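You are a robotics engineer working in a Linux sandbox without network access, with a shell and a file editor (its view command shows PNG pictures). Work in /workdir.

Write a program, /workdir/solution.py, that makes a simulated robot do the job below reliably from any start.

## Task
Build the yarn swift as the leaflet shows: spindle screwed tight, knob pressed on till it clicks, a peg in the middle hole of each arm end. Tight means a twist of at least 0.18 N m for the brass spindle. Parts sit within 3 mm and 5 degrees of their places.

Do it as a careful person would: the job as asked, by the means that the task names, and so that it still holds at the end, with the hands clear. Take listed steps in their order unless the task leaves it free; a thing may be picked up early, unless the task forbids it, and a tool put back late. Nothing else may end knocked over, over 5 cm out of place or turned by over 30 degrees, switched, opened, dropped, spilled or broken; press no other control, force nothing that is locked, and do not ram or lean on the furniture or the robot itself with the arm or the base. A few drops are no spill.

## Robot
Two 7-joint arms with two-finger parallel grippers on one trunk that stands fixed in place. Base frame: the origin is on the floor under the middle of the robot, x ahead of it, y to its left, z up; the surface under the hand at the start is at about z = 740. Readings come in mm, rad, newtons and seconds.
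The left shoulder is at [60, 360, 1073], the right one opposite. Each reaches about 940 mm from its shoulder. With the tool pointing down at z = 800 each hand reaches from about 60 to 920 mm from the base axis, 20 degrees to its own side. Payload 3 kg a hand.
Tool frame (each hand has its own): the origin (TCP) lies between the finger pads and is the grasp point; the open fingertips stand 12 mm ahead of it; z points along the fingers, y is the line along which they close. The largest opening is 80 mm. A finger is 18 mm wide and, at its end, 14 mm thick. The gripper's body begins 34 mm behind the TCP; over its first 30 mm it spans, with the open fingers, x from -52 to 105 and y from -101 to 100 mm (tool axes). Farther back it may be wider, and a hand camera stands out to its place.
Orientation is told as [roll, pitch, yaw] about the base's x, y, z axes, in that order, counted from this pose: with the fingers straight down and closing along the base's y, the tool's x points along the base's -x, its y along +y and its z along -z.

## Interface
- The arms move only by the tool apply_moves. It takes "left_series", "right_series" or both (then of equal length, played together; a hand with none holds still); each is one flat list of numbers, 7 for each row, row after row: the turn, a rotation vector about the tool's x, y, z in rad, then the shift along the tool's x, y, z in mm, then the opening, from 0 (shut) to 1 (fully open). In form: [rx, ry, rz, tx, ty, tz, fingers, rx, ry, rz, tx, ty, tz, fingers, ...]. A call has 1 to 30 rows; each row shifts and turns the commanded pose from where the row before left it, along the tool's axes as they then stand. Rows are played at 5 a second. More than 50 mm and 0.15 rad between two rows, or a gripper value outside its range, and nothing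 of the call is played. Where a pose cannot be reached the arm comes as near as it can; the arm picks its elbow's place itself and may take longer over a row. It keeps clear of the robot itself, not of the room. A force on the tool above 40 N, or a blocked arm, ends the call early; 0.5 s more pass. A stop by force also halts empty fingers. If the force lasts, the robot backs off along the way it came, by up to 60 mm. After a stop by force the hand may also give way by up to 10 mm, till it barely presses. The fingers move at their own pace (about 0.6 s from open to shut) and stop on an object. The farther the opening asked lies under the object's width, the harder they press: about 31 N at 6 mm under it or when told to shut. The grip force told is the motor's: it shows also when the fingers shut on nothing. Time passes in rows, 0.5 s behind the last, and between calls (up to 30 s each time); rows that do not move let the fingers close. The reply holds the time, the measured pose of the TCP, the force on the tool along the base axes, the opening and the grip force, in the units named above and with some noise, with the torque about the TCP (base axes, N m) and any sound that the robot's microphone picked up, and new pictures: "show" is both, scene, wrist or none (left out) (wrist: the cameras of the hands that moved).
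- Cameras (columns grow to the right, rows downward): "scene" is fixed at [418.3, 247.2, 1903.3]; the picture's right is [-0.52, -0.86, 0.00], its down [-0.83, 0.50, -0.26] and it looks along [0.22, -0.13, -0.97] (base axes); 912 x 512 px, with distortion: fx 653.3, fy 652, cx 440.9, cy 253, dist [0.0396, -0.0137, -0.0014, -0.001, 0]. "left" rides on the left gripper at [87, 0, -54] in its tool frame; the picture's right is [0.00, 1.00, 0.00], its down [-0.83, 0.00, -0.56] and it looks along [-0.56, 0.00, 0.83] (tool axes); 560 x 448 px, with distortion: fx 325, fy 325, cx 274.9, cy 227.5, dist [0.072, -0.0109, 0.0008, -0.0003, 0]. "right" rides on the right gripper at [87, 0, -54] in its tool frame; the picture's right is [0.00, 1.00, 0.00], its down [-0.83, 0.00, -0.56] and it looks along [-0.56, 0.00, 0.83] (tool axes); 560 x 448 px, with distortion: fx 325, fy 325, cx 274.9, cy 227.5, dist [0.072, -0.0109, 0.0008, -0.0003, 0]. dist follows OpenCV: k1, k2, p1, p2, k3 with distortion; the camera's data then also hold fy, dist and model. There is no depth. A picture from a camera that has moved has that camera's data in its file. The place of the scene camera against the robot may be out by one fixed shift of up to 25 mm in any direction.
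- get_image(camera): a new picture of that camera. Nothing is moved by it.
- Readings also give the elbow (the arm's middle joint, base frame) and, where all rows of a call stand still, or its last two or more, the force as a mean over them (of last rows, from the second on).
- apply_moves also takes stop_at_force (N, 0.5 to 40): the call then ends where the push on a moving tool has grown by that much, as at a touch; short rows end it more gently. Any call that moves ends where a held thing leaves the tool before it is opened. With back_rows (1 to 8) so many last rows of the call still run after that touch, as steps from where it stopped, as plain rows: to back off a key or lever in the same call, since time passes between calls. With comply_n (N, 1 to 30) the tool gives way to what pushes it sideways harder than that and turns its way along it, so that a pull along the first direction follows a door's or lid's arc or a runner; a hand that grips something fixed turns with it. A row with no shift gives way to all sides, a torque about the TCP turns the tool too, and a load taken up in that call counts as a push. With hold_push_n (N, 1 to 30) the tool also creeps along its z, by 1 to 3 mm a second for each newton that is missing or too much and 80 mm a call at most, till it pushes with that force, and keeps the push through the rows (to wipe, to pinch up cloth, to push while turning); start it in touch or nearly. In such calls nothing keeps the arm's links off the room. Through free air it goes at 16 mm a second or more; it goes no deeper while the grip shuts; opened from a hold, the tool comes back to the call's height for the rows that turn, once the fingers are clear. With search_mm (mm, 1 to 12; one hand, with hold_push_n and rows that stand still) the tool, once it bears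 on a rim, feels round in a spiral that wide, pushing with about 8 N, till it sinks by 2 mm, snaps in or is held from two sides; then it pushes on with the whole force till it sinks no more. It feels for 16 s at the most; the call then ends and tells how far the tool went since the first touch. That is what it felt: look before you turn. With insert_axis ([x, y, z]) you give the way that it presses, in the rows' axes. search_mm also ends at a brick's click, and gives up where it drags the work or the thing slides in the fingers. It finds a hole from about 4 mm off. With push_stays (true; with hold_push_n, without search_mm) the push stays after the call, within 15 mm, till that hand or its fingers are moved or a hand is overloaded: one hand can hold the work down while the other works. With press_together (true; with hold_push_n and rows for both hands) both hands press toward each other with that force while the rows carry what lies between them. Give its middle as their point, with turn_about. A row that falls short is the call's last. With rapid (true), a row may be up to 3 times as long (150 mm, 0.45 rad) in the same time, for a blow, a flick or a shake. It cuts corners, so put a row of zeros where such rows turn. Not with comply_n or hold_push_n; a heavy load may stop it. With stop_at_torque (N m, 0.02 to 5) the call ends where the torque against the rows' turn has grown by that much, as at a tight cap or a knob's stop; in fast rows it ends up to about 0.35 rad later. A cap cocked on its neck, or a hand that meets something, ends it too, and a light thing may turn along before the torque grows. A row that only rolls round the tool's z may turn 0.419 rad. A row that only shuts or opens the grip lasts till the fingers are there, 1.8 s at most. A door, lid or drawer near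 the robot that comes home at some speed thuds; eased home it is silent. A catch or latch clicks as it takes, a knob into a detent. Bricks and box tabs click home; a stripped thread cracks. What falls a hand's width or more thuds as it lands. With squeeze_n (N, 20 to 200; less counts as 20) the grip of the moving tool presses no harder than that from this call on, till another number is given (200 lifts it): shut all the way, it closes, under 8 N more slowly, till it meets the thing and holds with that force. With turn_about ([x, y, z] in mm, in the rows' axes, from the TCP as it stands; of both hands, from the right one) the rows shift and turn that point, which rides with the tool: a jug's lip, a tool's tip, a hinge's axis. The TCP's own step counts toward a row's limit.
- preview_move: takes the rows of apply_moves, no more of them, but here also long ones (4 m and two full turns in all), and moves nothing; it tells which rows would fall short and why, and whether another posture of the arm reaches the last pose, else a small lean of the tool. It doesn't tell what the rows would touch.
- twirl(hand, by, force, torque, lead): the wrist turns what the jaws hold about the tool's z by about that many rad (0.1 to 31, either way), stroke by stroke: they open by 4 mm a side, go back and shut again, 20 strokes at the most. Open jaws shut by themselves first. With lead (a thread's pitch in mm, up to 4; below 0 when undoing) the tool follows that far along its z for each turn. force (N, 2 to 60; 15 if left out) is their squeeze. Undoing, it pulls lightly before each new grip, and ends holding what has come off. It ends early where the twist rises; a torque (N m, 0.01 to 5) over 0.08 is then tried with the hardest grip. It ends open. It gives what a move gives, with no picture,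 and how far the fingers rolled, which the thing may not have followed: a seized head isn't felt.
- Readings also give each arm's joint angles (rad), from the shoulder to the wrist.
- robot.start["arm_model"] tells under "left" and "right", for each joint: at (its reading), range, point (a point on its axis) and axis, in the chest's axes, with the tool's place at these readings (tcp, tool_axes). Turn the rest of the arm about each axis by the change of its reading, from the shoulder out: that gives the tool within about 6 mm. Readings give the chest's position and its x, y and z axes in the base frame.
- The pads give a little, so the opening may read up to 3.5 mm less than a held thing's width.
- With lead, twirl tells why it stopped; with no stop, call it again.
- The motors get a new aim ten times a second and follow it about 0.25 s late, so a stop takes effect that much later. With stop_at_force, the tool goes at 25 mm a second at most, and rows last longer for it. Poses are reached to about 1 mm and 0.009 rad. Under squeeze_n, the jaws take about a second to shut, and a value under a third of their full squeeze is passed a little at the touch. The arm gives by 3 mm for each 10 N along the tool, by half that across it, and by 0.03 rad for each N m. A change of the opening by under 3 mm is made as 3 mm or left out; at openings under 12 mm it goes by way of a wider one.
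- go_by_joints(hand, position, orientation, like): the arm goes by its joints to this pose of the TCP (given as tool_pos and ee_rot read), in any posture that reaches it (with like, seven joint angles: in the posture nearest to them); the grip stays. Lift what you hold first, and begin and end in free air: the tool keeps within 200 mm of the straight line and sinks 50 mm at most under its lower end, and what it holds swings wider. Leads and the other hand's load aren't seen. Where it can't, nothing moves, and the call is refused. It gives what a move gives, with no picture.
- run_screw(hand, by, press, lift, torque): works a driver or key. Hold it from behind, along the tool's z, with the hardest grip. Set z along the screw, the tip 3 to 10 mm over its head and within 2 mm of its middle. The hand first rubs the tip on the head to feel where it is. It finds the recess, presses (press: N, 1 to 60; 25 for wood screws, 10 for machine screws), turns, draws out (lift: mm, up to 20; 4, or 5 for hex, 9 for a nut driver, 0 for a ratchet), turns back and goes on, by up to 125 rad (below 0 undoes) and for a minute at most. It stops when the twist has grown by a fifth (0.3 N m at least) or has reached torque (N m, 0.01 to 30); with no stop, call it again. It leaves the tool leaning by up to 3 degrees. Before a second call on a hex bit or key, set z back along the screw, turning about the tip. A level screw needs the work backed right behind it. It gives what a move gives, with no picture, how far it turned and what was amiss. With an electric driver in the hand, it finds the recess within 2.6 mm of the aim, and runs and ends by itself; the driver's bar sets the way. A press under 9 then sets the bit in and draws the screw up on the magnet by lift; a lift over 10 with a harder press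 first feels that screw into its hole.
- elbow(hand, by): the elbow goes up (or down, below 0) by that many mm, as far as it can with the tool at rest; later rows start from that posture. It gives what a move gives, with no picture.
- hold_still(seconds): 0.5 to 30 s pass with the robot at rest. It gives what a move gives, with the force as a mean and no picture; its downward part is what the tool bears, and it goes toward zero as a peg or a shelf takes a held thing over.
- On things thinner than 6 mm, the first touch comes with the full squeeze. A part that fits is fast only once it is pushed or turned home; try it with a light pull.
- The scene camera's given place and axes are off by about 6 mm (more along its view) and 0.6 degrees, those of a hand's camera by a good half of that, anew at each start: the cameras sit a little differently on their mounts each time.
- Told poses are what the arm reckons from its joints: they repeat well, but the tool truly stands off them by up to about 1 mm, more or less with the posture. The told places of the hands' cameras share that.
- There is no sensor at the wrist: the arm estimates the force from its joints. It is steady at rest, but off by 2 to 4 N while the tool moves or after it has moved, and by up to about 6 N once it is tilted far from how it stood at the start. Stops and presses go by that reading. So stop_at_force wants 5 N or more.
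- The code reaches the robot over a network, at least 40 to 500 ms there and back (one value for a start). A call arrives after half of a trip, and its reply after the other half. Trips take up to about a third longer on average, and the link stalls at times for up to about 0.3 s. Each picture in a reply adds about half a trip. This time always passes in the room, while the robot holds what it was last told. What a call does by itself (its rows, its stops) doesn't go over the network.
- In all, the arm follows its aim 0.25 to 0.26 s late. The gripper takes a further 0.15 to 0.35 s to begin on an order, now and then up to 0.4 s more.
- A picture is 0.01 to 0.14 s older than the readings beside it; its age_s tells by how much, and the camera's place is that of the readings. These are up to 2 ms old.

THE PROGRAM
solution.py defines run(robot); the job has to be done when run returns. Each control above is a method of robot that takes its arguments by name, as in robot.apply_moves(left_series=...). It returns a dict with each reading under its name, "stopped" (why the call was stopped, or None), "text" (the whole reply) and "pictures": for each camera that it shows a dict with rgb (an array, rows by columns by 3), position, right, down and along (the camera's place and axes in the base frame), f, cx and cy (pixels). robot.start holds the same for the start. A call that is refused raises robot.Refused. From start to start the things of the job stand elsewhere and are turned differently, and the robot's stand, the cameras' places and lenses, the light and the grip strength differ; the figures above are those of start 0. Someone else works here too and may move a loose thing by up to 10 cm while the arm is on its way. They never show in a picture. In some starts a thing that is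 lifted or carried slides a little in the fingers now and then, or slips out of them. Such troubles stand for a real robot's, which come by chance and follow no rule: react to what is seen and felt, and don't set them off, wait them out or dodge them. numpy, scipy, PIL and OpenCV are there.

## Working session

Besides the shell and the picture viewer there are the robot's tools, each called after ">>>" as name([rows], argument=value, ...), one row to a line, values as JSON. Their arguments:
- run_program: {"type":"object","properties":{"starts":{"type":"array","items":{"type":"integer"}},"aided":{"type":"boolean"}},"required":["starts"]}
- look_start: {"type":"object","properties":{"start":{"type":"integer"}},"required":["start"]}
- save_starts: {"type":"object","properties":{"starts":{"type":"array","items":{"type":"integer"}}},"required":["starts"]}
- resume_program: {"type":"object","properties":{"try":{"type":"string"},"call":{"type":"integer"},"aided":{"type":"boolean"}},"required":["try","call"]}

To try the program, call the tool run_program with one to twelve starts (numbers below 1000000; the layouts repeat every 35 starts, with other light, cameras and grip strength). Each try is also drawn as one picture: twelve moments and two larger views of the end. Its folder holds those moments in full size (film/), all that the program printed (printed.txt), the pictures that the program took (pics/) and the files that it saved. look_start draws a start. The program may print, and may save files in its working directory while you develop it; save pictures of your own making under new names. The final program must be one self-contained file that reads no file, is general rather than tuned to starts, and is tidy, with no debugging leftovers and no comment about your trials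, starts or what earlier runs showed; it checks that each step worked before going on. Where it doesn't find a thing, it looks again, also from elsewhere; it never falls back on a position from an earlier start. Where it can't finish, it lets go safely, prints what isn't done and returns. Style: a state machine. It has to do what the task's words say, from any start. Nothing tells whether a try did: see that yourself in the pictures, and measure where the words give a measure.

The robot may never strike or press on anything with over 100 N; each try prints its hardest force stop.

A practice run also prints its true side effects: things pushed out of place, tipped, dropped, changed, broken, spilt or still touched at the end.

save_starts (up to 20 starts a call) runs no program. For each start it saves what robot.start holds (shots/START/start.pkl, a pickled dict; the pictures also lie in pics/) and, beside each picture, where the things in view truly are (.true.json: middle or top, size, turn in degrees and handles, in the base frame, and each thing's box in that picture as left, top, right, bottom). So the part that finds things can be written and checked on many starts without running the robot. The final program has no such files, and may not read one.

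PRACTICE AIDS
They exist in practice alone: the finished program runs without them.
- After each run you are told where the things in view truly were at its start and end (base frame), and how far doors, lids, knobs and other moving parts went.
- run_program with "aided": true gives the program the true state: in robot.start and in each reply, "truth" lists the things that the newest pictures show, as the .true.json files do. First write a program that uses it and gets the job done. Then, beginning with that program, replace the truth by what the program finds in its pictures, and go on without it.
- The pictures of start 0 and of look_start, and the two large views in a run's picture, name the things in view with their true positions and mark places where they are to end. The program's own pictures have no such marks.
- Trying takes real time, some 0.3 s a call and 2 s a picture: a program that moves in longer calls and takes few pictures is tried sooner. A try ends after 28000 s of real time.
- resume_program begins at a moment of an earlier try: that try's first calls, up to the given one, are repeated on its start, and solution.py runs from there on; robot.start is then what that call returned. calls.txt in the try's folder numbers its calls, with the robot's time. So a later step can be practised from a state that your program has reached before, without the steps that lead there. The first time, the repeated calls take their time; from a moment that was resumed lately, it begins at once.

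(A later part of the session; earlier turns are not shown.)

```bash
cd /workdir && cat src/30_reach.py src/35_plan.py
```

```text
# ---------------------------------------------------------------- reach and clearance

UPPER_ARM_LENGTH, FOREARM_LENGTH, FOREARM_KINK = 326.6, 392.8, 0.212
WRIST_BEHIND, WRIST_ASIDE = 207.0, 88.0


class Posture:
    """How an arm with its elbow up stands for each of a stack of tool poses."""

    def __init__(self, arm, tools):
        tools = np.asarray(tools).reshape(-1, 4, 4)
        fingers = tools[:, :3, 2]
        flange = tools[:, :3, 3] - WRIST_BEHIND * fingers
        self.wrist = flange
        for _ in range(3):
            line = self.wrist - arm.shoulder
            self.stretch = np.linalg.norm(line, axis=1)
            opposite = (FOREARM_LENGTH ** 2 + self.stretch ** 2 - UPPER_ARM_LENGTH ** 2) / (2 * FOREARM_LENGTH * self.stretch)
            dip = (np.arccos(np.clip(opposite, -1, 1)) + FOREARM_KINK - np.arcsin(line[:, 2] / self.stretch))[:, None]
            outward = unit(line * (1, 1, 0))
            self.forearm = np.cos(dip) * outward - np.sin(dip) * UP
            aside = unit((self.forearm * fingers).sum(1, keepdims=True) * fingers - self.forearm)
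            self.wrist = flange + WRIST_ASIDE * aside
        self.bend = (fingers * (-np.sin(dip) * outward - np.cos(dip) * UP)).sum(1)
        roll = -np.arctan2((aside * tools[:, :3, 1]).sum(1), (aside * tools[:, :3, 0]).sum(1))
        middle = arm.roll_range.mean()
        self.roll = middle + wrap(roll - middle)
        self.roll_left = np.ptp(arm.roll_range) / 2 - abs(self.roll - middle)

    def possible(self):
        """Whether work can be done there, with some reach to spare for corrections."""
        return (self.stretch < 717.5) & (self.stretch > 250) & (self.bend > 0.08) & (self.roll_left > 0.2)

    def passable(self):
        return (self.stretch < 721) & (self.stretch > 240) & (self.bend > 0.01) & (self.roll_left > 0.06)

    def strain(self):
        return (np.clip(self.stretch - 685, 0, None) / 20 + np.clip(0.7 - self.roll_left, 0, None) * 3
                + np.clip(0.35 - self.bend, 0, None) * 5)


GRIPPER = Shape(PLASTIC, [box((-25, 25), (-104, 104), (-103, -31), PLASTIC),
                          box((-55, -20), (-19, 19), (-79, -41), PLASTIC),
                          box((20, 116), (-19, 19), (-84, -44), PLASTIC),
                          Solid(np.r_[52 * circle(12) - 100 * UP, 52 * circle(12) - 295 * UP], PLASTIC)])


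class Obstacles:
    """Points on everything that a hand, and what it holds, has to keep clear of."""

    def __init__(self, things, table):
        self.points = np.vstack([carry(thing.at, thing.shape.skin) for thing in things])
        self.table = table

    def clearance(self, things, within=12.0, floating=()):
        """The least gap from the things to the obstacles, the walls and the table."""
        least = within
        for thing in things:
            corners = carry(thing.at, thing.shape.corners)
            low, high = corners.min(0), corners.max(0)
            least = min(least, low[1] - self.table.right + 5, self.table.left - high[1] + 5)
            if thing not in floating:
                least = min(least, low[2] - self.table.z)
            near = self.points[((self.points > low - within) & (self.points < high + within)).all(1)]
            if len(near) and least > -2:
                least = min(least, thing.shape.gap_to(carry(inverse(thing.at), near), within).min())
        return least

    def clear_of_arm(self, arm, tool):
        """Whether the wrist and the forearm keep well away."""
        posture = Posture(arm, tool)
        middles = posture.wrist - np.outer((0, 70, 140), posture.forearm)
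        tall = self.points[self.points[:, 2] > middles[:, 2].min() - 85]
        return (middles[0, 2] > self.table.z + 85 and middles[:, 1].min() > self.table.right + 65
                and middles[:, 1].max() < self.table.left - 65
                and not (np.linalg.norm(tall[:, None] - middles, axis=2) < 85).any())

    def room(self, arm, tool, width):
        """The widest gap beside each pad that a hand has at a grasp (0: none), and a cost of crowding."""
        body = self.clearance([Thing("gripper", GRIPPER, tool)])
        if body > 1 and self.clear_of_arm(arm, tool):
            for gap, margin, cost in ((10, 5, 0), (6, 3, 0.7), (3.5, 1.5, 2.5), (2, 0.7, 6)):
                fingers = fingers_at(tool, width + 2 * gap)
                if lowest(fingers) < self.table.z + 1.5:
                    break
                if self.clearance(fingers, margin + 1, fingers) > margin:
                    return gap, cost + (12 - body) / 3
        return 0, np.inf


def gripper_at(tool, opening):
    return [Thing("gripper", GRIPPER, tool), *fingers_at(tool, opening)]


def lowest(things):
    return min(carry(thing.at, thing.shape.corners)[:, 2].min() for thing in things)

# ---------------------------------------------------------------- planning grasps

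# One way for an arm to have a part in its fingers at some place; gap is the room beside each pad.
Hold = namedtuple("Hold", "cost arm grasp tool gap")
STAGING_COST = 7.0


def holds(arms, shape, at, obstacles, keys=None):
    """The best hold on a shape at a pose for each pair of arm and grasp that has one."""
    found = {}
    for arm in arms:
        grasps = [grasp for grasp in shape.grasps if keys is None or (arm, grasp) in keys]
        if not grasps:
            continue
        tools = at @ shape.spins[None] @ np.array([grasp.tool for grasp in grasps])[:, None]
        posture = Posture(arm, tools)
        usable = posture.possible().reshape(tools.shape[:2]) & (tools[..., 2, 2] < 0.05) & (abs(tools[..., 2, 1]) < 0.1)
        strain = (posture.strain() + 0.25 * abs(posture.roll)).reshape(usable.shape) + 1 + tools[..., 2, 2]
        for grasp, own_tools, own_usable, own_strain in zip(grasps, tools, usable, strain):
            best = None
            for i in sorted(np.flatnonzero(own_usable), key=own_strain.__getitem__):
                cost = grasp.cost + own_strain[i]
                if best and best.cost <= cost:
                    break
                gap, crowding = obstacles.room(arm, own_tools[i], grasp.width)
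                if gap and (not best or cost + crowding < best.cost):
                    best = Hold(cost + crowding, arm, grasp, own_tools[i], gap)
            if best:
                found[arm, grasp] = best
    return found


def best_pair(first, second):
    """The cheapest two holds, one from each place, with the same arm and grasp."""
    pairs = [(hold.cost + second[key].cost - hold.grasp.cost, hold, second[key])
             for key, hold in first.items() if key in second]
    return min(pairs, key=lambda pair: pair[0], default=(np.inf, None, None))


def open_spots(arms, obstacles, reach, count):
    """Bare spots on the table that the arms reach easily, the roomiest first and well spread."""
    spots = PLAN[::8, ::8].reshape(-1, 3) + obstacles.table.z * UP
    distances = np.array([np.linalg.norm((spots - arm.shoulder)[:, :2], axis=1) for arm in arms])
    keep = (distances.min(0) < 720) & (obstacles.table.inset_at(spots) > 60)
    spots, distances = spots[keep], distances[:, keep]
    room = np.minimum(cKDTree(obstacles.points[:, :2]).query(spots[:, :2])[0], obstacles.table.inset_at(spots))
    merit = np.minimum(room, reach + 60) - 0.15 * np.clip(distances - 680, 0, 200).sum(0)
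    chosen = []
    for spot in spots[np.argsort(-merit)]:
        if len(chosen) < count and all(np.linalg.norm(spot - other) > 60 for other in chosen):
            chosen.append(spot)
    return chosen


def stages(arms, shape, obstacles):
    """Poses on the table at which a part may be put down to be gripped anew."""
    for spot in open_spots(arms, obstacles, np.linalg.norm(shape.corners, axis=1).max(), 14):
        for rest in shape.rests[:2]:
            turns = 1 if isinstance(shape, Turned) and tilt_of(rest.at) < 0.1 else 8
            for yaw in np.arange(turns) * (PI if isinstance(shape, Bar) else 2 * PI) / turns:
                part = Thing("staged", shape, flat(*spot, yaw) @ rest.at)
                on_table = obstacles.table.inset_at(carry(part.at, shape.corners)).min() > 20
                if on_table and obstacles.clearance([part], floating=[part]) > 10:
                    yield part.at


def plan_carry(arms, thing, goal, obstacles, reserved, held=None):
    """The first carry on a part's way to its goal: hold at the start, hold at the end, end pose.

    Where no grasp serves at both places, the part goes by way of one or two stages on the table,
    which keep clear of what is reserved as well.  A part in a hand starts from that hold.
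    """
    shape = thing.shape
    at_start = {(held.arm, held.grasp): held} if held else holds(arms, shape, thing.at, obstacles)
    firm = {(arm, grasp) for arm in arms for grasp in shape.grasps if grasp.firm}
    at_goal = holds(arms, shape, goal, obstacles, firm)
    if not at_start or not at_goal:
        return None
    cost, pick, place = best_pair(at_start, at_goal)
    best = cost, pick, place, goal
    floor = min(hold.cost for hold in at_start.values()) + min(hold.cost for hold in at_goal.values()) + STAGING_COST
    halfway = []
    for stage in stages(arms, shape, reserved):
        if best[0] < floor + 2 + len(halfway) / 15:
            break
        at_stage = holds(arms, shape, stage, obstacles, {*at_start, *at_goal})
        cost, pick, place = best_pair(at_start, at_stage)
        halfway.append((cost, pick, place, stage))
        cost += best_pair(at_stage, at_goal)[0] + STAGING_COST
        if cost < best[0]:
            best = cost, pick, place, stage
    if not np.isfinite(best[0]):
        changed = [way for way in halfway if abs(way[3][2, 2] - thing.at[2, 2]) > 0.5 and way[1]]
        best = min(changed or halfway, key=lambda way: way[0], default=best)
    return best[1:] if np.isfinite(best[0]) else None


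def choose_site(arms, foot, others, table, former):
    """The pose of the lower foot at which the swift has the most room and both arms reach it."""
    points = np.vstack([carry(thing.at, thing.shape.skin) for thing in others])
    low = cKDTree(points[:, :2])
    tall = cKDTree(points[points[:, 2] > table.z + 45][:, :2])
    here = [(*foot.at[:2, 3], yaw_of(foot.at))]
    sites = np.array(here + list(itertools.product(range(440, 760, 15), range(-300, 300, 15), np.arange(12) * PI / 12)))
    middles = sites[:, :2]
    spokes = sites[:, 2, None] + np.arange(4) * PI / 2
    spokes = np.stack([np.cos(spokes), np.sin(spokes)], -1)
    feet = middles[:, None, None] + spokes[:, :, None] * np.array([0, 30, 60, 85, 100])[:, None]
    holes = middles[:, None] + 110 * spokes
    room = low.query(feet, distance_upper_bound=120)[0].min((1, 2)) - 23
    reach = [np.linalg.norm(middles - arm.shoulder[:2], axis=1) for arm in arms]
    peg_reach = np.linalg.norm(holes - arms[-1].shoulder[:2], axis=2).max(1)
    cost = (np.clip(50 - room, 0, None) / 10 + (room < 8) * 100
            + np.clip(290 - tall.query(middles)[0], 0, None) / 15
            + np.clip(80 - table.inset_at(holes).min(1), 0, None) / 10 + (table.inset_at(holes).min(1) < 12) * 100
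            + sum(np.clip(distance - 710, 0, None) for distance in reach) / 15
            + np.clip(peg_reach - 750, 0, None) / 10)
    cost[0] -= 2 if former is None else 6
    x, y, yaw = sites[cost.argmin()]
    return flat(x, y, table.z, yaw)
```

```bash
cd /workdir && cat src/40_arm.py src/50_scene.py
```

```text
# ---------------------------------------------------------------- one arm

FULL_OPENING = 80.0
GIVE = 0.35  # mm that the arm yields for each newton


class Arm:
    """One arm: its latest readings, its camera, the part that it holds, and its plain moves."""

    def __init__(self, robot, name):
        self.robot, self.name, self.camera = robot, name, Camera()
        model = robot.start["arm_model"][name]
        self.shoulder = np.add(model["point"][0], robot.start["chest position"])
        self.roll_range = np.sort(np.sign(np.dot(model["axis"][6], model["tool_axes"][2])) * np.array(model["range"][6]))
        self.load = self.in_hand = self.hold = None
        self.opening = FULL_OPENING
        self.read(robot.start)
        self.first_view = self.view_in(robot.start)
        self.eye = inverse(self.tool) @ self.first_view.told

    def read(self, reply):
        turn = Rotation.from_euler("xyz", reply[self.name + "_ee_rot"]).as_rotvec()
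        self.tool = pose(reply[self.name + "_tool_pos"], turn) @ DOWN
        self.width = reply[self.name + "_gripper_width"]
        self.force = np.array(reply[self.name + "_contact_force"])
        self.moment = np.array(reply[self.name + "_moment"])
        self.text = reply["text"]
        if self.load:
            self.load.at = self.tool @ self.in_hand
        return reply["stopped"]

    def view_in(self, reply):
        return View(reply["pictures"][self.name], self.camera, fingers_at(self.tool, self.width))

    def picture(self):
        return self.view_in(self.robot.get_image(camera=self.name))

    def view_from(self, tool):
        return self.first_view.imagined(tool @ self.eye, self.hand_at(tool)[1:])

    def hand_at(self, tool):
        """The hand and its load, with the tool at a pose."""
        hand = gripper_at(tool, max(self.width, self.opening))
        return hand + [Thing("load", self.load.shape, tool @ self.in_hand)] if self.load else hand

    def sweep(self, start, end, stride=40.0):
        """Poses from start to end; the roll goes the way round that the last joint allows."""
        rolls = Posture(self, [start, end]).roll
        swing = unit(np.cross(start[:3, 2], end[:3, 2])) * math.acos(np.clip(start[:3, 2] @ end[:3, 2], -1, 1))
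        line = end[:3, 3] - start[:3, 3]
        for count in itertools.count(int(np.linalg.norm(line) / stride) + 1):
            shares = np.arange(1, count + 1) / count
            tools = np.array([shift(*start[:3, 3] + share * line) @ pose(turn=share * swing) @ shift(*-start[:3, 3]) @ start
                              for share in shares])
            lacking = np.interp(shares, (0, 1), rolls) - Posture(self, tools).roll
            tools = [tool @ about("z", angle) for tool, angle in zip(tools, lacking)]
            if count > 90 or max(apart(a, b)[1] for a, b in zip([start, *tools], tools)) < 0.13:
                return tools

    def play(self, tools, **options):
        """Takes the tool through the poses; returns why it was stopped, if it was."""
        steps = [inverse(a) @ b for a, b in zip([self.tool, *tools], tools)]
        rows = [[*turn_of(step), *step[:3, 3], self.opening / FULL_OPENING] for step in steps]
        for first in range(0, len(rows), 30):
            options[self.name + "_series"] = np.ravel(rows[first:first + 30]).tolist()
            stopped = self.read(self.robot.apply_moves(**options))
            if self.load and self.width < self.hold.grasp.width - 5:
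                part, self.load = self.load, None
                part.lose()
                raise Trouble(f"the {part.name} slipped out of the fingers")
            if stopped:
                return stopped
        return None

    def follow(self, tools):
        """A move through free air that has to arrive."""
        stopped = self.play([*tools, tools[-1]])
        if stopped or apart(self.tool, tools[-1])[0] > 6:
            raise Trouble(f"the {self.name} hand did not get through: {stopped or 'out of reach'}")

    def move(self, goal):
        self.follow(self.sweep(self.tool, goal))

    def settle(self, goal, tip):
        """Small moves until the point of the tool that belongs at tip is there."""
        point = carry(inverse(goal), tip)
        for _ in range(3):
            miss, askew = tip - carry(self.tool, point), apart(self.tool, goal)[1] > 0.01
            if np.linalg.norm(miss[:2]) < 0.3 and not askew:
                break
            self.move(goal if askew else shift(*miss) @ self.tool)

    def feel(self, goal, force, stride=5.0):
        """A slow move that ends at a touch; returns whether it did."""
        return bool(self.play(self.sweep(self.tool, goal, stride), stop_at_force=force))

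    def push(self, tools, force, **options):
        """Plays poses while pressing straight down, then eases off by what the arm has given."""
        stopped = self.play(tools, hold_push_n=force, **options)
        if self.force[2] > 0.5 * force:
            self.play([shift(z=GIVE * force) @ self.tool])
        return stopped

    def set_opening(self, opening, **options):
        self.opening = min(opening, FULL_OPENING)
        self.play([self.tool], **options)

    def take(self, part, hold):
        self.load, self.in_hand, self.hold = part, inverse(self.tool) @ part.at, hold
        part.on, part.held = None, True

    def release(self, gap):
        if self.load:
            self.load.held, self.load = False, None
        self.set_opening(self.width + 2 * gap)


# ---------------------------------------------------------------- what stands where

GOOD_MATCH = {BRASS: 0.3, WALNUT: 0.45, BEECH: 0.45, RED: 0.45}


class Scene:
    """The things on the table, as far as the pictures have shown them."""

    def __init__(self):
        self.table = Table(740.0)
        self.leaflet, self.yarn = Thing("leaflet", LEAFLET), Thing("yarn", YARN_BALL)
        self.block = Thing("block", BLOCK)
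        self.lower_foot, self.upper_foot = Thing("lower foot", LOWER_FOOT), Thing("upper foot", UPPER_FOOT)
        self.lower_arm, self.upper_arm = Thing("lower arm", LOWER_ARM), Thing("upper arm", UPPER_ARM)
        self.spindle, self.knob = Thing("spindle", SPINDLE), Thing("knob", KNOB)
        self.pegs = [Thing("peg", PEG) for _ in PEG_SLOTS]
        self.bars = [self.lower_foot, self.upper_foot, self.lower_arm, self.upper_arm]
        self.parts = [*self.bars, self.spindle, self.knob, *self.pegs]

    def known(self, *without):
        things = (self.leaflet, self.yarn, self.block, *self.parts)
        return [thing for thing in things if thing.at is not None and not thing.held and thing not in without]

    def group(self, thing):
        """A thing and all that rides on it."""
        return [thing] + [rider for part in self.parts if part.on is thing for rider in self.group(part)]

    def put(self, thing, at):
        motion = at @ inverse(thing.at)
        for member in self.group(thing):
            member.at = motion @ member.at

    def calibrate(self, views, reaches):
        """Fits the cameras' mounts, the table's height and all the parts to the views at once."""
        things = self.known(self.leaflet, self.yarn)
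        height = Freedom(things, (0, 0, 20, 0, 0, 0), np.eye(4))
        freedoms = [sliding(*self.group(thing)) for thing in things if thing.on is None]
        freedoms += [MountFreedom(camera) for camera in {view.camera: None for view in views}]
        fit(views, things, [height, *freedoms, *map(JitterFreedom, views)], self.known(), reaches)
        self.table.z += height.moved[2]

    def find_block(self, views):
        """The pegs tell which way round the block stands."""
        for thing in (self.block, *self.pegs):
            thing.at = None
        scene, best = self.known(), 0.0
        for score, at in search(views, BLOCK, scene, self.table, BLOCK.rests)[:2]:
            block = Thing("trial", BLOCK, at)
            chosen = best_views(views, block, scene, 4)
            score += np.mean([try_pose(chosen, PEG, at @ slot, [*scene, block], (6, 2))[0] for slot in PEG_SLOTS])
            if score > best:
                best, self.block.at = score, at
        if self.block.at is not None:
            for peg, slot in zip(self.pegs, PEG_SLOTS):
                peg.at, peg.on = self.block.at @ slot, self.block

    def find_bystanders(self, views):
        """The leaflet, which faces the robot, and the ball of yarn."""
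        self.leaflet.at = self.yarn.at = None
        for thing, level, size in ((self.leaflet, 0, (420, 30)), (self.yarn, 45, (100, 100))):
            evidence = plan_view(views, [view.cover(self.known()) for view in views], thing.shape.stuff, self.table.z + level)
            for x, y, yaw in peaks(np.where(self.table.inset > 0, evidence, -0.5), *size, 1):
                thing.at = flat(x, y, self.table.z, wrap(yaw - PI / 2, PI))
                if thing is self.leaflet:
                    thing.at = thing.at @ shift(-15)
                    fit(views, [thing], [sliding(thing)], self.known(), (8, 4, 2))

    def find(self, part, views, strictness=1.0):
        """Searches the whole table for a loose part."""
        part.at = part.on = None
        scene = self.known()
        matches = [(score, at, None) for score, at in search(views, part.shape, scene, self.table, part.shape.rests)]
        if part is self.spindle and self.block.at is not None:
            matches.append((*try_pose(views, SPINDLE, self.block.at @ SPINDLE_SLOT, scene, (4, 2)), self.block))
        score, at, on = max(matches, key=lambda match: match[0], default=(0, None, None))
        if score > strictness * GOOD_MATCH[part.shape.stuff]:
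            part.at, part.on = at, on

    def find_group(self, root, views):
        """Searches for the block or the swift by its topmost board; it is taken to have turned little."""
        group, before = self.group(root), root.at
        boards = [thing for thing in group if thing is self.block or thing in self.bars]
        top, was = boards[-1], boards[-1].at
        level, rest = was[2, 3] - self.table.z, top.shape.rests[0]
        rest = rest._replace(at=shift(z=level), height=rest.height + 2 * level, yaws=1)
        for _, at in search(views, top.shape, self.known(*group), self.table, [rest]):
            turn = wrap(yaw_of(at) - yaw_of(was), PI / 2 if len(boards) > 1 else PI)
            self.put(root, flat(*at[:3, 3], yaw_of(was) + turn) @ inverse(was) @ root.at)
            if self.track(top, views):
                return True
            self.put(root, before)
        return False

    def refresh(self, views):
        """Checks all that the views should show and searches for the rest; returns what is missing."""
        missing = []
        for thing in self.known(self.leaflet, self.yarn):
            chosen = best_views(views, thing, self.known(thing), 3)
            shown = chosen and vagueness([Edges(view, thing, self.known()) for view in chosen], thing.at[:3, 3]) < 0.6
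            if shown and not self.track(thing, chosen):
                if len(self.group(thing)) == 1:
                    thing.lose()
                elif not thing.on and not self.find_group(thing, views):
                    missing.append(thing)
        for part in self.parts:
            if part.at is None:
                self.find(part, views)
        return missing + [part for part in self.parts if part.at is None]

    def orient_spindle(self, views):
        """Turns the lying spindle's long pin to the end that shows one; returns how sure that is."""
        scene, merits = self.known(self.spindle), []
        ways = self.spindle.at, self.spindle.at @ END_FOR_END
        for at in ways:
            contrast = pin_contrast(views, at, scene)
            tip = carry(at, [(0, 0, 58)])
            buried = any(thing.shape.gap_to(carry(inverse(thing.at), tip), 5)[0] < -1 for thing in scene)
            merits.append(-1 if buried else 0.15 if contrast is None else contrast)
        self.spindle.at = ways[np.argmax(merits)]
        return np.ptp(merits)

    def survey(self, views):
        """Finds everything roughly, calibrates the cameras on it, and finds it again."""
        self.table.trace(views)
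        for parts, strictness, reaches in ((self.bars, 0.1, (8, 5, 3, 2)), ([*self.bars, self.knob, self.spindle], 1, (3, 2))):
            for part in parts:
                part.at = None
            self.find_block(views)
            for part in parts:
                self.find(part, views, strictness)
            self.calibrate(views, reaches)
            self.find_bystanders(views)

    def track(self, thing, views):
        """Corrects the pose of a thing and of all that it is joined to; returns whether it was there."""
        root = thing
        while root.on:
            root = root.on
        group = self.group(root)
        before = [member.at for member in group]
        for reaches in ((), (12, 6, 3)):
            if reaches:
                fit(views, group, [sliding(*group)], self.known(), reaches)
            freedoms = [Freedom(group, (1.5, 1.5, 0, 0, 0, 0.02), shift(*root.at[:3, 3]))]
            freedoms += [Freedom(self.group(member), member.shape.play, member.at) for member in group[1:]]
            all_edges = fit(views, group, freedoms, self.known(), (4, 2.5, 2))
            if support(edges for edges in all_edges if edges.thing is thing) > GOOD_MATCH[thing.shape.stuff]:
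                return True
            for member, at in zip(group, before):
                member.at = at
        return False

    def seat(self, part):
        """Where a part goes on the swift as that stands now, and the part that takes it."""
        if part is self.upper_foot:
            return self.lower_foot.at @ about("z", PI / 2), self.lower_foot
        if part is self.spindle:
            return self.upper_foot.at @ shift(z=25.5), self.upper_foot
        if part in self.pegs:
            arm, side = self.free_holes()[0]
            return arm.at @ shift(side * 110, 0, 18), arm
        x, y = carry(self.spindle.at, (0, 0, 50))[:2]
        if part is self.lower_arm:
            return flat(x, y, self.table.z + 52, yaw_of(self.lower_foot.at)), self.spindle
        if part is self.upper_arm:
            return flat(x, y, self.table.z + 52, yaw_of(self.lower_arm.at) + PI / 2), self.lower_arm
        return flat(x, y, self.table.z + 70, yaw_of(self.lower_foot.at)), self.upper_arm

    def free_holes(self):
        """The middle holes without a peg, farthest from the robot first, as (arm, side)."""
        holes = [(arm, side) for arm in (self.lower_arm, self.upper_arm) for side in (1, -1)]
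        taken = [(peg.on, np.sign(carry(inverse(peg.on.at), peg.at[:3, 3])[0])) for peg in self.pegs if peg.on]
        return sorted((hole for hole in holes if hole not in taken), key=lambda hole: -round(hole[1] * hole[0].at[0, 0], 1))

    def track_load(self, arm, view):
        """Corrects how a part sits in the fingers, by much only where it clearly slid."""
        part, before, matches = arm.load, arm.load.at, []
        for spread, reaches, doubt in (((0.3, 0.7, 0.3, 0.003, 0.004, 0.003), (5, 3, 2), 0),
                                       ((4, 0.7, 4, 0.01, 0.1, 0.01), (24, 14, 8, 4, 2.5), 0.1)):
            part.at = before
            all_edges = fit([view], [part], [Freedom([part], spread, arm.tool)], [*self.known(), part], reaches)
            matches.append((support(all_edges, view.at) - doubt, part.at))
        score, part.at = max(matches, key=lambda match: match[0])
        arm.take(part, arm.hold)
        return score
```

```bash
cd /workdir && cat src/60_work.py src/70_job.py dev/harness.py dev/e2.py
```

```text
# ---------------------------------------------------------------- looking, picking and placing

HOVER = shift(z=70)


class Worker:
    """Looks, picks and places with one hand at a time; the other waits out of the way."""

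    def __init__(self, robot):
        self.arms = [Arm(robot, name) for name in HANDS]
        self.scene = Scene()

    def obstacles(self, *without):
        return Obstacles(self.scene.known(*without), self.scene.table)

    def parking(self, arm):
        table = self.scene.table
        return tool_at((380, np.clip(1.2 * arm.shoulder[1], table.right + 115, table.left - 115), table.z + 320))

    def park(self, arm):
        if apart(arm.tool, self.parking(arm))[0] > 30:
            arm.follow(self.route(arm, self.parking(arm)))

    def route(self, arm, goal):
        """The lowest clear way up, across and down; an empty hand stays above all loose things."""
        obstacles = self.obstacles()
        floor = self.scene.table.z + (45 if arm.load else 125)
        heights = np.arange(min(arm.tool[2, 3], goal[2, 3]), floor + 300, 20)
        for margin, height in itertools.product((18, 8, 3), heights):
            start, end = (shift(z=max(height - tool[2, 3], 0)) @ tool for tool in (arm.tool, goal))
            across = [start, *arm.sweep(start, end, 25)]
            hands = [arm.hand_at(tool) for tool in across]
            if (min(map(lowest, hands)) > floor
                    and Posture(arm, across).passable().all()
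                    and all(obstacles.clearance(hand, margin + 1) > margin and obstacles.clear_of_arm(arm, tool)
                            for hand, tool in zip(hands, across))):
                corners = [arm.tool, start, end, goal]
                return [tool for a, b in zip(corners, corners[1:]) if sum(apart(a, b)) > 0.01 for tool in arm.sweep(a, b)]
        raise Trouble(f"the {arm.name} hand has no clear way")

    def travel(self, arm, goal):
        for other in self.arms:
            if other is not arm:
                self.park(other)
        distance, angle = apart(arm.tool, goal)
        arm.follow(arm.sweep(arm.tool, goal) if distance < 10 and angle < 0.15 else self.route(arm, goal))

    def aimed(self, arm, point, yaw, pitch, distance):
        """The tool pose from which the hand's camera has a point in the middle of its picture."""
        tool = tool_at((0, 0, 0), yaw, pitch)
        return shift(*point - carry(tool @ arm.eye, (0, 0, distance))) @ tool

    def look(self, arm):
        view = arm.picture()
        if arm.load:
            self.scene.track_load(arm, view)
            view.hand = arm.hand_at(arm.tool)[1:]
        return view

    def scan(self):
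        """Pictures of the whole table from high up, with each camera from several sides."""
        views, z = [], self.scene.table.z
        for arm in self.arms:
            arm.opening = FULL_OPENING
            arm.move(shift(z=max(z + 260 - arm.tool[2, 3], 0)) @ arm.tool)
            arm.move(tool_at((400, 1.1 * arm.shoulder[1], z + 320)))
        for arm in self.arms:
            side, rest = np.sign(arm.shoulder[1]), arm.tool
            middle = np.array([700, 50 + 250 * side, z])
            tools = [tool_at((610, y * side, z + 340), 0, 0.35) for y in (370, 50)]
            tools += [self.aimed(arm, middle, yaw * side, pitch, 320) for yaw, pitch in ((-1.3, 0.25), (0, -0.1), (1.2, 0.25))]
            for tool in tools:
                arm.move(tool)
                views.append(self.look(arm))
            arm.move(rest)
        return views

    def study(self, point, radius, count, earlier=()):
        """Pictures from the free viewpoints that add the most to what is seen around a point."""
        arms = [arm for arm in self.arms if arm.load] or self.arms
        obstacles, floor = self.obstacles(), self.scene.table.z + 128
        targets = point + radius * np.r_[circle(12), 0.6 * circle(8), 0.2 * circle(3)]
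        screens = [thing for thing in self.scene.known() if np.linalg.norm(thing.at[:3, 3] - point) > 35]
        choices = []
        for arm, yaw, pitch, far in itertools.product(arms, np.arange(12) * PI / 6, (0, 0.25, 0.5), (0, 60, 130)):
            for aside in (-100, 100) if arm.load else (0,):
                tool = self.aimed(arm, point, yaw, pitch, 210 + 0.6 * radius + far) @ shift(y=aside)
                posture, hand = Posture(arm, tool), arm.hand_at(tool)
                if (posture.possible()[0] and lowest(hand) > floor and obstacles.clearance(hand, 26) > 25
                        and obstacles.clear_of_arm(arm, tool)):
                    view = arm.view_from(tool)
                    cost = posture.strain()[0] + far / 80 - 2 * pitch + (apart(arm.tool, self.parking(arm))[0] < 30)
                    choices.append((cost, arm, tool, view.at[:3, 3], view.sees(targets, screens)))
        views = list(earlier)
        while choices and len(views) < len(earlier) + count:
            worth = 6 / len(targets) / (1 + sum(view.sees(targets, screens) for view in views))
            eyes = np.array([point] + [view.at[:3, 3] for view in views])
            choices.sort(key=lambda choice: choice[0] - np.sum(worth * choice[4])
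                         + np.clip(150 - np.linalg.norm(eyes - choice[3], axis=1), 0, None).sum() / 30)
            _, arm, tool, _, _ = choices.pop(0)
            self.travel(arm, tool)
            views.append(self.look(arm))
        return views[len(earlier):]

    def pick(self, part, hold):
        """Takes a part up; returns False, untouched, where it no longer lies as planned."""
        arm, scene = hold.arm, self.scene
        part.at = planned = hold.tool @ inverse(hold.grasp.tool)
        self.travel(arm, HOVER @ hold.tool)
        if not scene.track(part, [self.look(arm)]):
            raise Trouble(f"the {part.name} is not where it was")
        distance, angle = apart(planned, part.at)
        if distance > 4 or angle > 0.1:
            return False
        tool = part.at @ hold.grasp.tool
        arm.opening = min(hold.grasp.width + 2 * hold.gap, FULL_OPENING)
        arm.follow([HOVER @ tool] * 3)
        if arm.feel(tool, 10):
            raise Trouble(f"the fingers met something on their way to the {part.name}")
        arm.set_opening(0)
        if abs(arm.width - hold.grasp.width) > 3.6:
            raise Trouble(f"the fingers missed the {part.name}")
        arm.take(part, hold)
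        arm.feel(shift(z=25) @ arm.tool, 25)
        arm.move(HOVER @ tool)
        self.look(arm)
        return True

    def withdraw(self, arm, gap):
        """Lets go and takes the hand straight up."""
        start = arm.tool
        arm.release(gap)
        arm.feel(shift(z=30) @ start, 15)
        arm.opening = FULL_OPENING
        arm.move(HOVER @ start)

    def sight(self, arm, tool, target, point):
        """The shift of a tool pose that best shows a point of a target past the held part."""
        obstacles, others = self.obstacles(), self.scene.known()
        ahead = unit((tool @ arm.eye)[:3, 2] * (1, 1, 0))
        choices = []
        for back, aside, up in itertools.product((-30, 0, 30, 60, 90), (-40, 0, 40), (10, 40, 70)):
            there = shift(*aside * np.cross(UP, ahead) - back * ahead + up * UP) @ tool
            hand = arm.hand_at(there)
            if Posture(arm, there).possible()[0] and obstacles.clearance(hand, 11) > 10 and obstacles.clear_of_arm(arm, there):
                edges = Edges(arm.view_from(there), target, others)
                choices.append((vagueness([edges], point) + math.hypot(back, aside, up) / 1500, there))
        return min(choices, key=lambda choice: choice[0], default=(0, HOVER @ tool))[1]

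    def line_up(self, arm, spin, height):
        """Brings the held part to a height above its seat; returns the tool's pose at the seat."""
        scene, part = self.scene, arm.load

        def seated():
            return scene.seat(part)[0] @ spin @ inverse(arm.in_hand)

        seat, taker = scene.seat(part)
        self.travel(arm, self.sight(arm, shift(z=height) @ seated(), taker, seat[:3, 3]))
        if not scene.track(taker, [self.look(arm)]):
            raise Trouble(f"the {taker.name} is not where it was")
        arm.move(shift(z=arm.tool[2, 3] - seated()[2, 3]) @ seated())
        arm.move(shift(z=height) @ seated())
        self.look(arm)
        tip = carry(shift(z=height) @ scene.seat(part)[0], (0, 0, part.shape.corners[:, 2].min()))
        arm.settle(shift(z=height) @ seated(), tip)
        return seated()

    def lower(self, arm, tool, play):
        """Lowers the held part till it bears, feeling for the way in if that is more than play too high."""
        arm.feel(shift(z=-4) @ tool, 8, 2.0)
        if arm.tool[2, 3] > tool[2, 3] + play:
            arm.play([arm.tool] * 3, hold_push_n=10, search_mm=3, insert_axis=(-arm.tool[2, :3]).tolist())
            arm.feel(shift(z=tool[2, 3] - 4 - arm.tool[2, 3]) @ arm.tool, 8, 2.0)
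        return arm.tool[2, 3] - tool[2, 3]


# ---------------------------------------------------------------- the job

class State(Enum):
    SURVEY = auto()
    CHOOSE = auto()
    PICK = auto()
    PLACE = auto()
    SCREW = auto()
    PRESS = auto()
    INSPECT = auto()
    RECOVER = auto()
    DONE = auto()
    GIVE_UP = auto()


# How far above its seat a part is still clear of what takes it.
ENTRY = {UPPER_FOOT: 20, SPINDLE: 10, LOWER_ARM: 31, UPPER_ARM: 31, KNOB: 13, PEG: 16}


class Job(Worker):
    """The leaflet's steps as a state machine; each state's method returns the next state."""

    def __init__(self, robot):
        super().__init__(robot)
        self.robot = robot
        self.site = self.part = self.plan = None
        self.tight = self.clicked = False
        self.troubles = 0

    def run(self):
        state = State.SURVEY
        while state not in (State.DONE, State.GIVE_UP):
            try:
                state = getattr(self, "on_" + state.name.lower())()
            except (Trouble, self.robot.Refused) as trouble:
                print(f"{state.name.lower()}: {trouble}")
                self.troubles += 1
                state = State.RECOVER if self.troubles < 6 else State.GIVE_UP

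    def on_survey(self):
        scene = self.scene
        views = [arm.first_view for arm in self.arms] + self.scan()
        scene.survey(views)
        spindle = scene.spindle
        point = carry(scene.block.at, (130, 0, 15)) if spindle.at is None else carry(spindle.at, (0, 0, 16))
        close = self.study(point, 45, 2)
        scene.find(spindle, views + close)
        if spindle.at is not None and not spindle.on:
            scene.orient_spindle(close)
        return State.CHOOSE

    def on_choose(self):
        scene = self.scene
        if not scene.upper_foot.on:
            self.site = choose_site(self.arms, scene.lower_foot, scene.known(scene.lower_foot), scene.table, self.site)
        swift = scene.group(scene.lower_foot)
        if len(swift) == 1 and apart(self.site, scene.lower_foot.at)[0] > 1:
            self.part = scene.lower_foot
        elif scene.spindle in swift and not self.tight:
            return State.SCREW
        elif scene.knob in swift and not self.clicked:
            return State.PRESS
        else:
            order = [scene.upper_foot, scene.spindle, scene.lower_arm, scene.upper_arm, scene.knob, *scene.pegs]
            self.part = next((part for part in order if part not in swift), None)
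        return State.PICK if self.part else State.INSPECT

    def plan_carry(self, held=None):
        scene, part = self.scene, self.part
        goal = self.site if part is scene.lower_foot else scene.seat(part)[0]
        site = scene.lower_foot.at if scene.upper_foot.on else self.site
        reserved = [Thing("site", LOWER_ARM, site @ about("z", angle)) for angle in (0, PI / 2)]
        plan = plan_carry(self.arms, part, goal, self.obstacles(part), Obstacles(scene.known(part) + reserved, scene.table), held)
        if not plan:
            raise Trouble(f"no hand can bring the {part.name} to its place")
        self.plan = (*plan, plan[2] is goal and part is not scene.lower_foot)

    def on_pick(self):
        self.plan_carry()
        return State.PLACE if self.pick(self.part, self.plan[0]) else State.PICK

    def on_place(self):
        scene, part = self.scene, self.part
        _, hold, end, seated = self.plan
        arm, spun = hold.arm, hold.tool @ inverse(hold.grasp.tool)
        if seated:
            spin = inverse(end) @ spun
            tool = self.line_up(arm, spin, ENTRY[part.shape] + 4)
            play = 12 if part is scene.knob else 2.5
            if self.lower(arm, tool, play) > play:
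                arm.feel(shift(z=ENTRY[part.shape]) @ arm.tool, 15)
                raise Trouble(f"the {part.name} did not go in")
            if part is scene.knob:
                arm.push([arm.tool] * 15, 28)
                self.clicked = True
            seat, taker = scene.seat(part)
            self.withdraw(arm, hold.gap)
            part.at, part.on = seat @ spin, taker
        else:
            self.travel(arm, shift(z=30) @ spun @ inverse(arm.in_hand))
            self.look(arm)
            if self.lower(arm, spun @ inverse(arm.in_hand), np.inf) > 4:
                raise Trouble(f"the {part.name} met something on the table")
            self.withdraw(arm, hold.gap)
            part.at = spun
        if not scene.track(part, [self.look(arm)]):
            raise Trouble(f"the {part.name} is not where it was put")
        return State.CHOOSE

    def on_screw(self):
        return State.DONE

    def on_press(self):
        self.clicked = True
        return State.CHOOSE

    def on_inspect(self):
        self.study(carry(self.scene.lower_foot.at, (0, 0, 70)), 150, 2)
        for arm in self.arms:
            self.park(arm)
        return State.DONE

    def on_recover(self):
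        scene = self.scene
        for arm in self.arms:
            if arm.load:
                arm.feel(shift(z=30) @ arm.tool, 20)
            elif arm.opening < FULL_OPENING:
                self.withdraw(arm, 5)
        holder = next((arm for arm in self.arms if arm.load), None)
        wanted = scene.lower_foot if holder else self.part
        views = []
        for _ in range(4):
            point = wanted.last_seen if wanted.at is None else wanted.at[:3, 3]
            views += self.study(np.r_[point[:2], scene.table.z + 20], 130, 2, views)
            missing = scene.refresh(views)
            if not missing:
                break
            wanted = missing[0]
        else:
            raise Trouble(f"the {wanted.name} is not to be seen")
        if holder:
            self.plan_carry(holder.hold)
            return State.PLACE
        return State.CHOOSE


def run(robot):
    Job(robot).run()


# ======== dev harness
import os, pickle, time
_LOG=open('log.txt','w')
def L(*a):
    s=' '.join(str(np.round(x,2)) if isinstance(x,(float,np.ndarray,np.floating)) else str(x) for x in a)
    _LOG.write(s+'\n'); _LOG.flush()
def P(*a):
    L(*a); print(*[np.round(x,2) if isinstance(x,(float,np.ndarray,np.floating)) else x for x in a])
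np.set_printoptions(suppress=True,linewidth=200)
class Spy:
    def __init__(s,r): s.r=r; s.start=r.start; s.Refused=r.Refused; s.n=0; s.pics=0
    def __getattr__(s,k):
        f=getattr(s.r,k)
        def g(**kw):
            s.n+=1; rep=f(**kw)
            h='left' if ('left_series' in kw or kw.get('hand')=='left' or kw.get('camera')=='left') else 'right'
            o={a:b for a,b in kw.items() if not a.endswith('series') and a not in('hand','camera')}
            if k=='get_image': s.pics+=1; L('#%d'%s.n,'pic',s.pics,h)
            else:
                ser=kw.get(h+'_series',[])
                L('#%d'%s.n,k if k!='apply_moves' else 'mv%d'%(len(ser)//7),h[0],o or '','t%.0f'%rep['clock'],np.array(rep[h+'_tool_pos']),'F',np.array(rep[h+'_contact_force']),'M',np.array(rep[h+'_moment']),'w',rep[h+'_gripper_width'],(rep['stopped'] or '').replace('the force on the tool changed by as much as was asked','FORCE')[:260],
                  ' | '.join(l for l in rep['text'].split('\n') if l and not l.startswith(('left_','right_','chest','clock','left joints','right joints','stopped'))))
            return rep
        return g
def six(T): return np.r_[T[:3,3],np.degrees(turn_of(T))]
def overlay(view,things,scene,name):
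    im=cv2.resize(view.rgb.astype(np.uint8)[:,:,::-1],None,fx=2,fy=2,interpolation=cv2.INTER_CUBIC)
    for t in things:
        if t.at is None: continue
        e=Edges(view,t,scene,2)
        for p,ok,f in zip(view.pixels(carry(t.at,e.local)),e.agreeing(),e.found):
            cv2.circle(im,tuple(int(round(x)) for x in ((p+.5)*2-.5)*16),20,(0,255,0) if ok else (0,0,255) if f else (255,0,255),-1,cv2.LINE_AA,4)
    cv2.imwrite(name+'.jpg',im[::-1,::-1])
SPY=None
_track=Scene.track
def track(s,thing,views,*a,**k):
    b=thing.at.copy(); r=_track(s,thing,views,*a,**k)
    E=[Edges(v,thing,s.known(),2) for v in views]
    L('   track',thing.name,r,'%.2f/%d'%agreement(E,thing),'sup',support(E),'vague',vagueness(E,thing.at[:3,3]),'d',(thing.at[:3,3]-b[:3,3]),np.degrees(turn_of(inverse(b)@thing.at)))
    overlay(views[-1],s.known(),s.known(),'o%03d'%SPY.n); return r
Scene.track=track
_tl=Scene.track_load
def tl(s,arm,view,*a,**k):
    b=arm.tool@arm.in_hand; r=_tl(s,arm,view,*a,**k); d=arm.load.at
    L('   load',arm.load.name,r,'d(tool)',arm.tool[:3,:3].T@(d[:3,3]-b[:3,3]),np.degrees(arm.tool[:3,:3].T@turn_of(d@inverse(b))))
    overlay(view,s.known()+[arm.load],s.known()+[arm.load],'l%03d'%SPY.n); return r
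Scene.track_load=tl
_fo=Arm.follow
def fo(s,tools):
    _fo(s,tools); L('   err',s.tool[:3,3]-tools[-1][:3,3],np.degrees(turn_of(s.tool@inverse(tools[-1]))))
Arm.follow=fo
def desc(h):
    g=h.grasp.tool; return '%s(%.0f,%.0f|w%.0f l%.0f g%.0f c%.0f)'%(h.arm.name[0],g[0,3],g[2,3],h.grasp.width,np.degrees(math.acos(-h.tool[2,2]-1e-9)),h.gap,h.cost)
def dump(scene,name='scene'):
    pickle.dump(dict(things=[(t.name,t.at) for t in scene.known()],table=(scene.table.z,scene.table.inset,scene.table.left,scene.table.right)),open(name+'.pkl','wb'))

_run=run
def run(robot):
    global SPY
    SPY=Spy(robot); _run(SPY)
def _hook(name):
    f=getattr(Job,name)
    def g(s):
        global JOB; JOB=s
        L('==',name,s.part.name if s.part else '')
        try: r=f(s)
        except Trouble as e: L('!!',e); raise
        if name=='on_survey': dump(s.scene); L('table',s.scene.table.z)
        return r
    setattr(Job,name,g)
_pc=Job.plan_carry
def pc(s,held=None):
    _pc(s,held); L('   plan',s.part.name,desc(s.plan[0]),'>' if s.plan[3] else '~',desc(s.plan[1]))
Job.plan_carry=pc
_lo=Worker.lower
def lo(s,arm,tool,play):
    n=SPY.n; r=_lo(s,arm,tool,play); P(arm.load.name,'in',SPY.n-n,six(inverse(tool@arm.in_hand)@arm.load.at)[:3].round(1)); return r
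Worker.lower=lo
def hooks():
    for n in dir(Job):
        if n.startswith('on_'): _hook(n)
def on_screw(s):
    sc=s.scene; sp=sc.spindle
    arm=min(s.arms,key=lambda a:Posture(a,tool_at(sp.at[:3,3])).stretch[0])
    def tool_roll(r,z):
        t=tool_at(carry(sp.at,(0,0,z))); return t@about('z',r-Posture(arm,t).roll[0])
    r0=arm.roll_range[0]+0.3
    s.travel(arm,HOVER@tool_roll(r0,36)); sc.track(sp,[s.look(arm)])
    arm.opening=42; t=tool_roll(r0,36); arm.follow([HOVER@t]*3); arm.feel(t,10)
    tot=0; F=20
    for stroke in range(5):
        arm.set_opening(0); a=arm.tool
        arm.play([a@about('z',0.4*i)@shift(z=0.08*i) for i in range(1,13)]); tot+=4.8
        arm.set_opening(42); a=arm.tool
        arm.play([a@about('z',-0.4*i) for i in range(1,13)]); arm.move(tool_roll(r0,36-tot*0.2))
    sp.at=shift(z=-tot*0.2)@sp.at
    P(sc.track(sp,[s.look(arm)]),sc.track(sc.lower_foot,[s.look(arm)]))
    for stroke in range(2):
        arm.set_opening(0); out=[]
        for k in range(16):
            a=arm.tool; arm.play([a@about('z',0.1*i) for i in (1,2,3,3)],hold_push_n=F); tot+=turn_of(inverse(a)@arm.tool)[2]; out.append('%.1f:%.2f'%(tot,arm.moment[2]))
            v=arm.picture(); cv2.imwrite('t%d_%02d.png'%(stroke,k),v.rgb[::-1,::-1,::-1].astype(np.uint8))
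        P(*out,arm.tool[2,3])
        arm.play([shift(z=0.35*F)@arm.tool]); arm.set_opening(42); a=arm.tool
        arm.play([a@about('z',-0.4*i) for i in range(1,13)]); arm.move(tool_roll(r0,35))
    y=yaw_of(sc.lower_foot.at); s.withdraw(arm,5); sp.at[2,3]=sc.table.z+20
    v=s.look(arm); P(sc.find_group(sc.lower_foot,[v]),sc.track(sp,[v]),np.degrees(yaw_of(sc.lower_foot.at)-y))
    s.tight=True
    return State.CHOOSE
Job.on_screw=on_screw
hooks()
```

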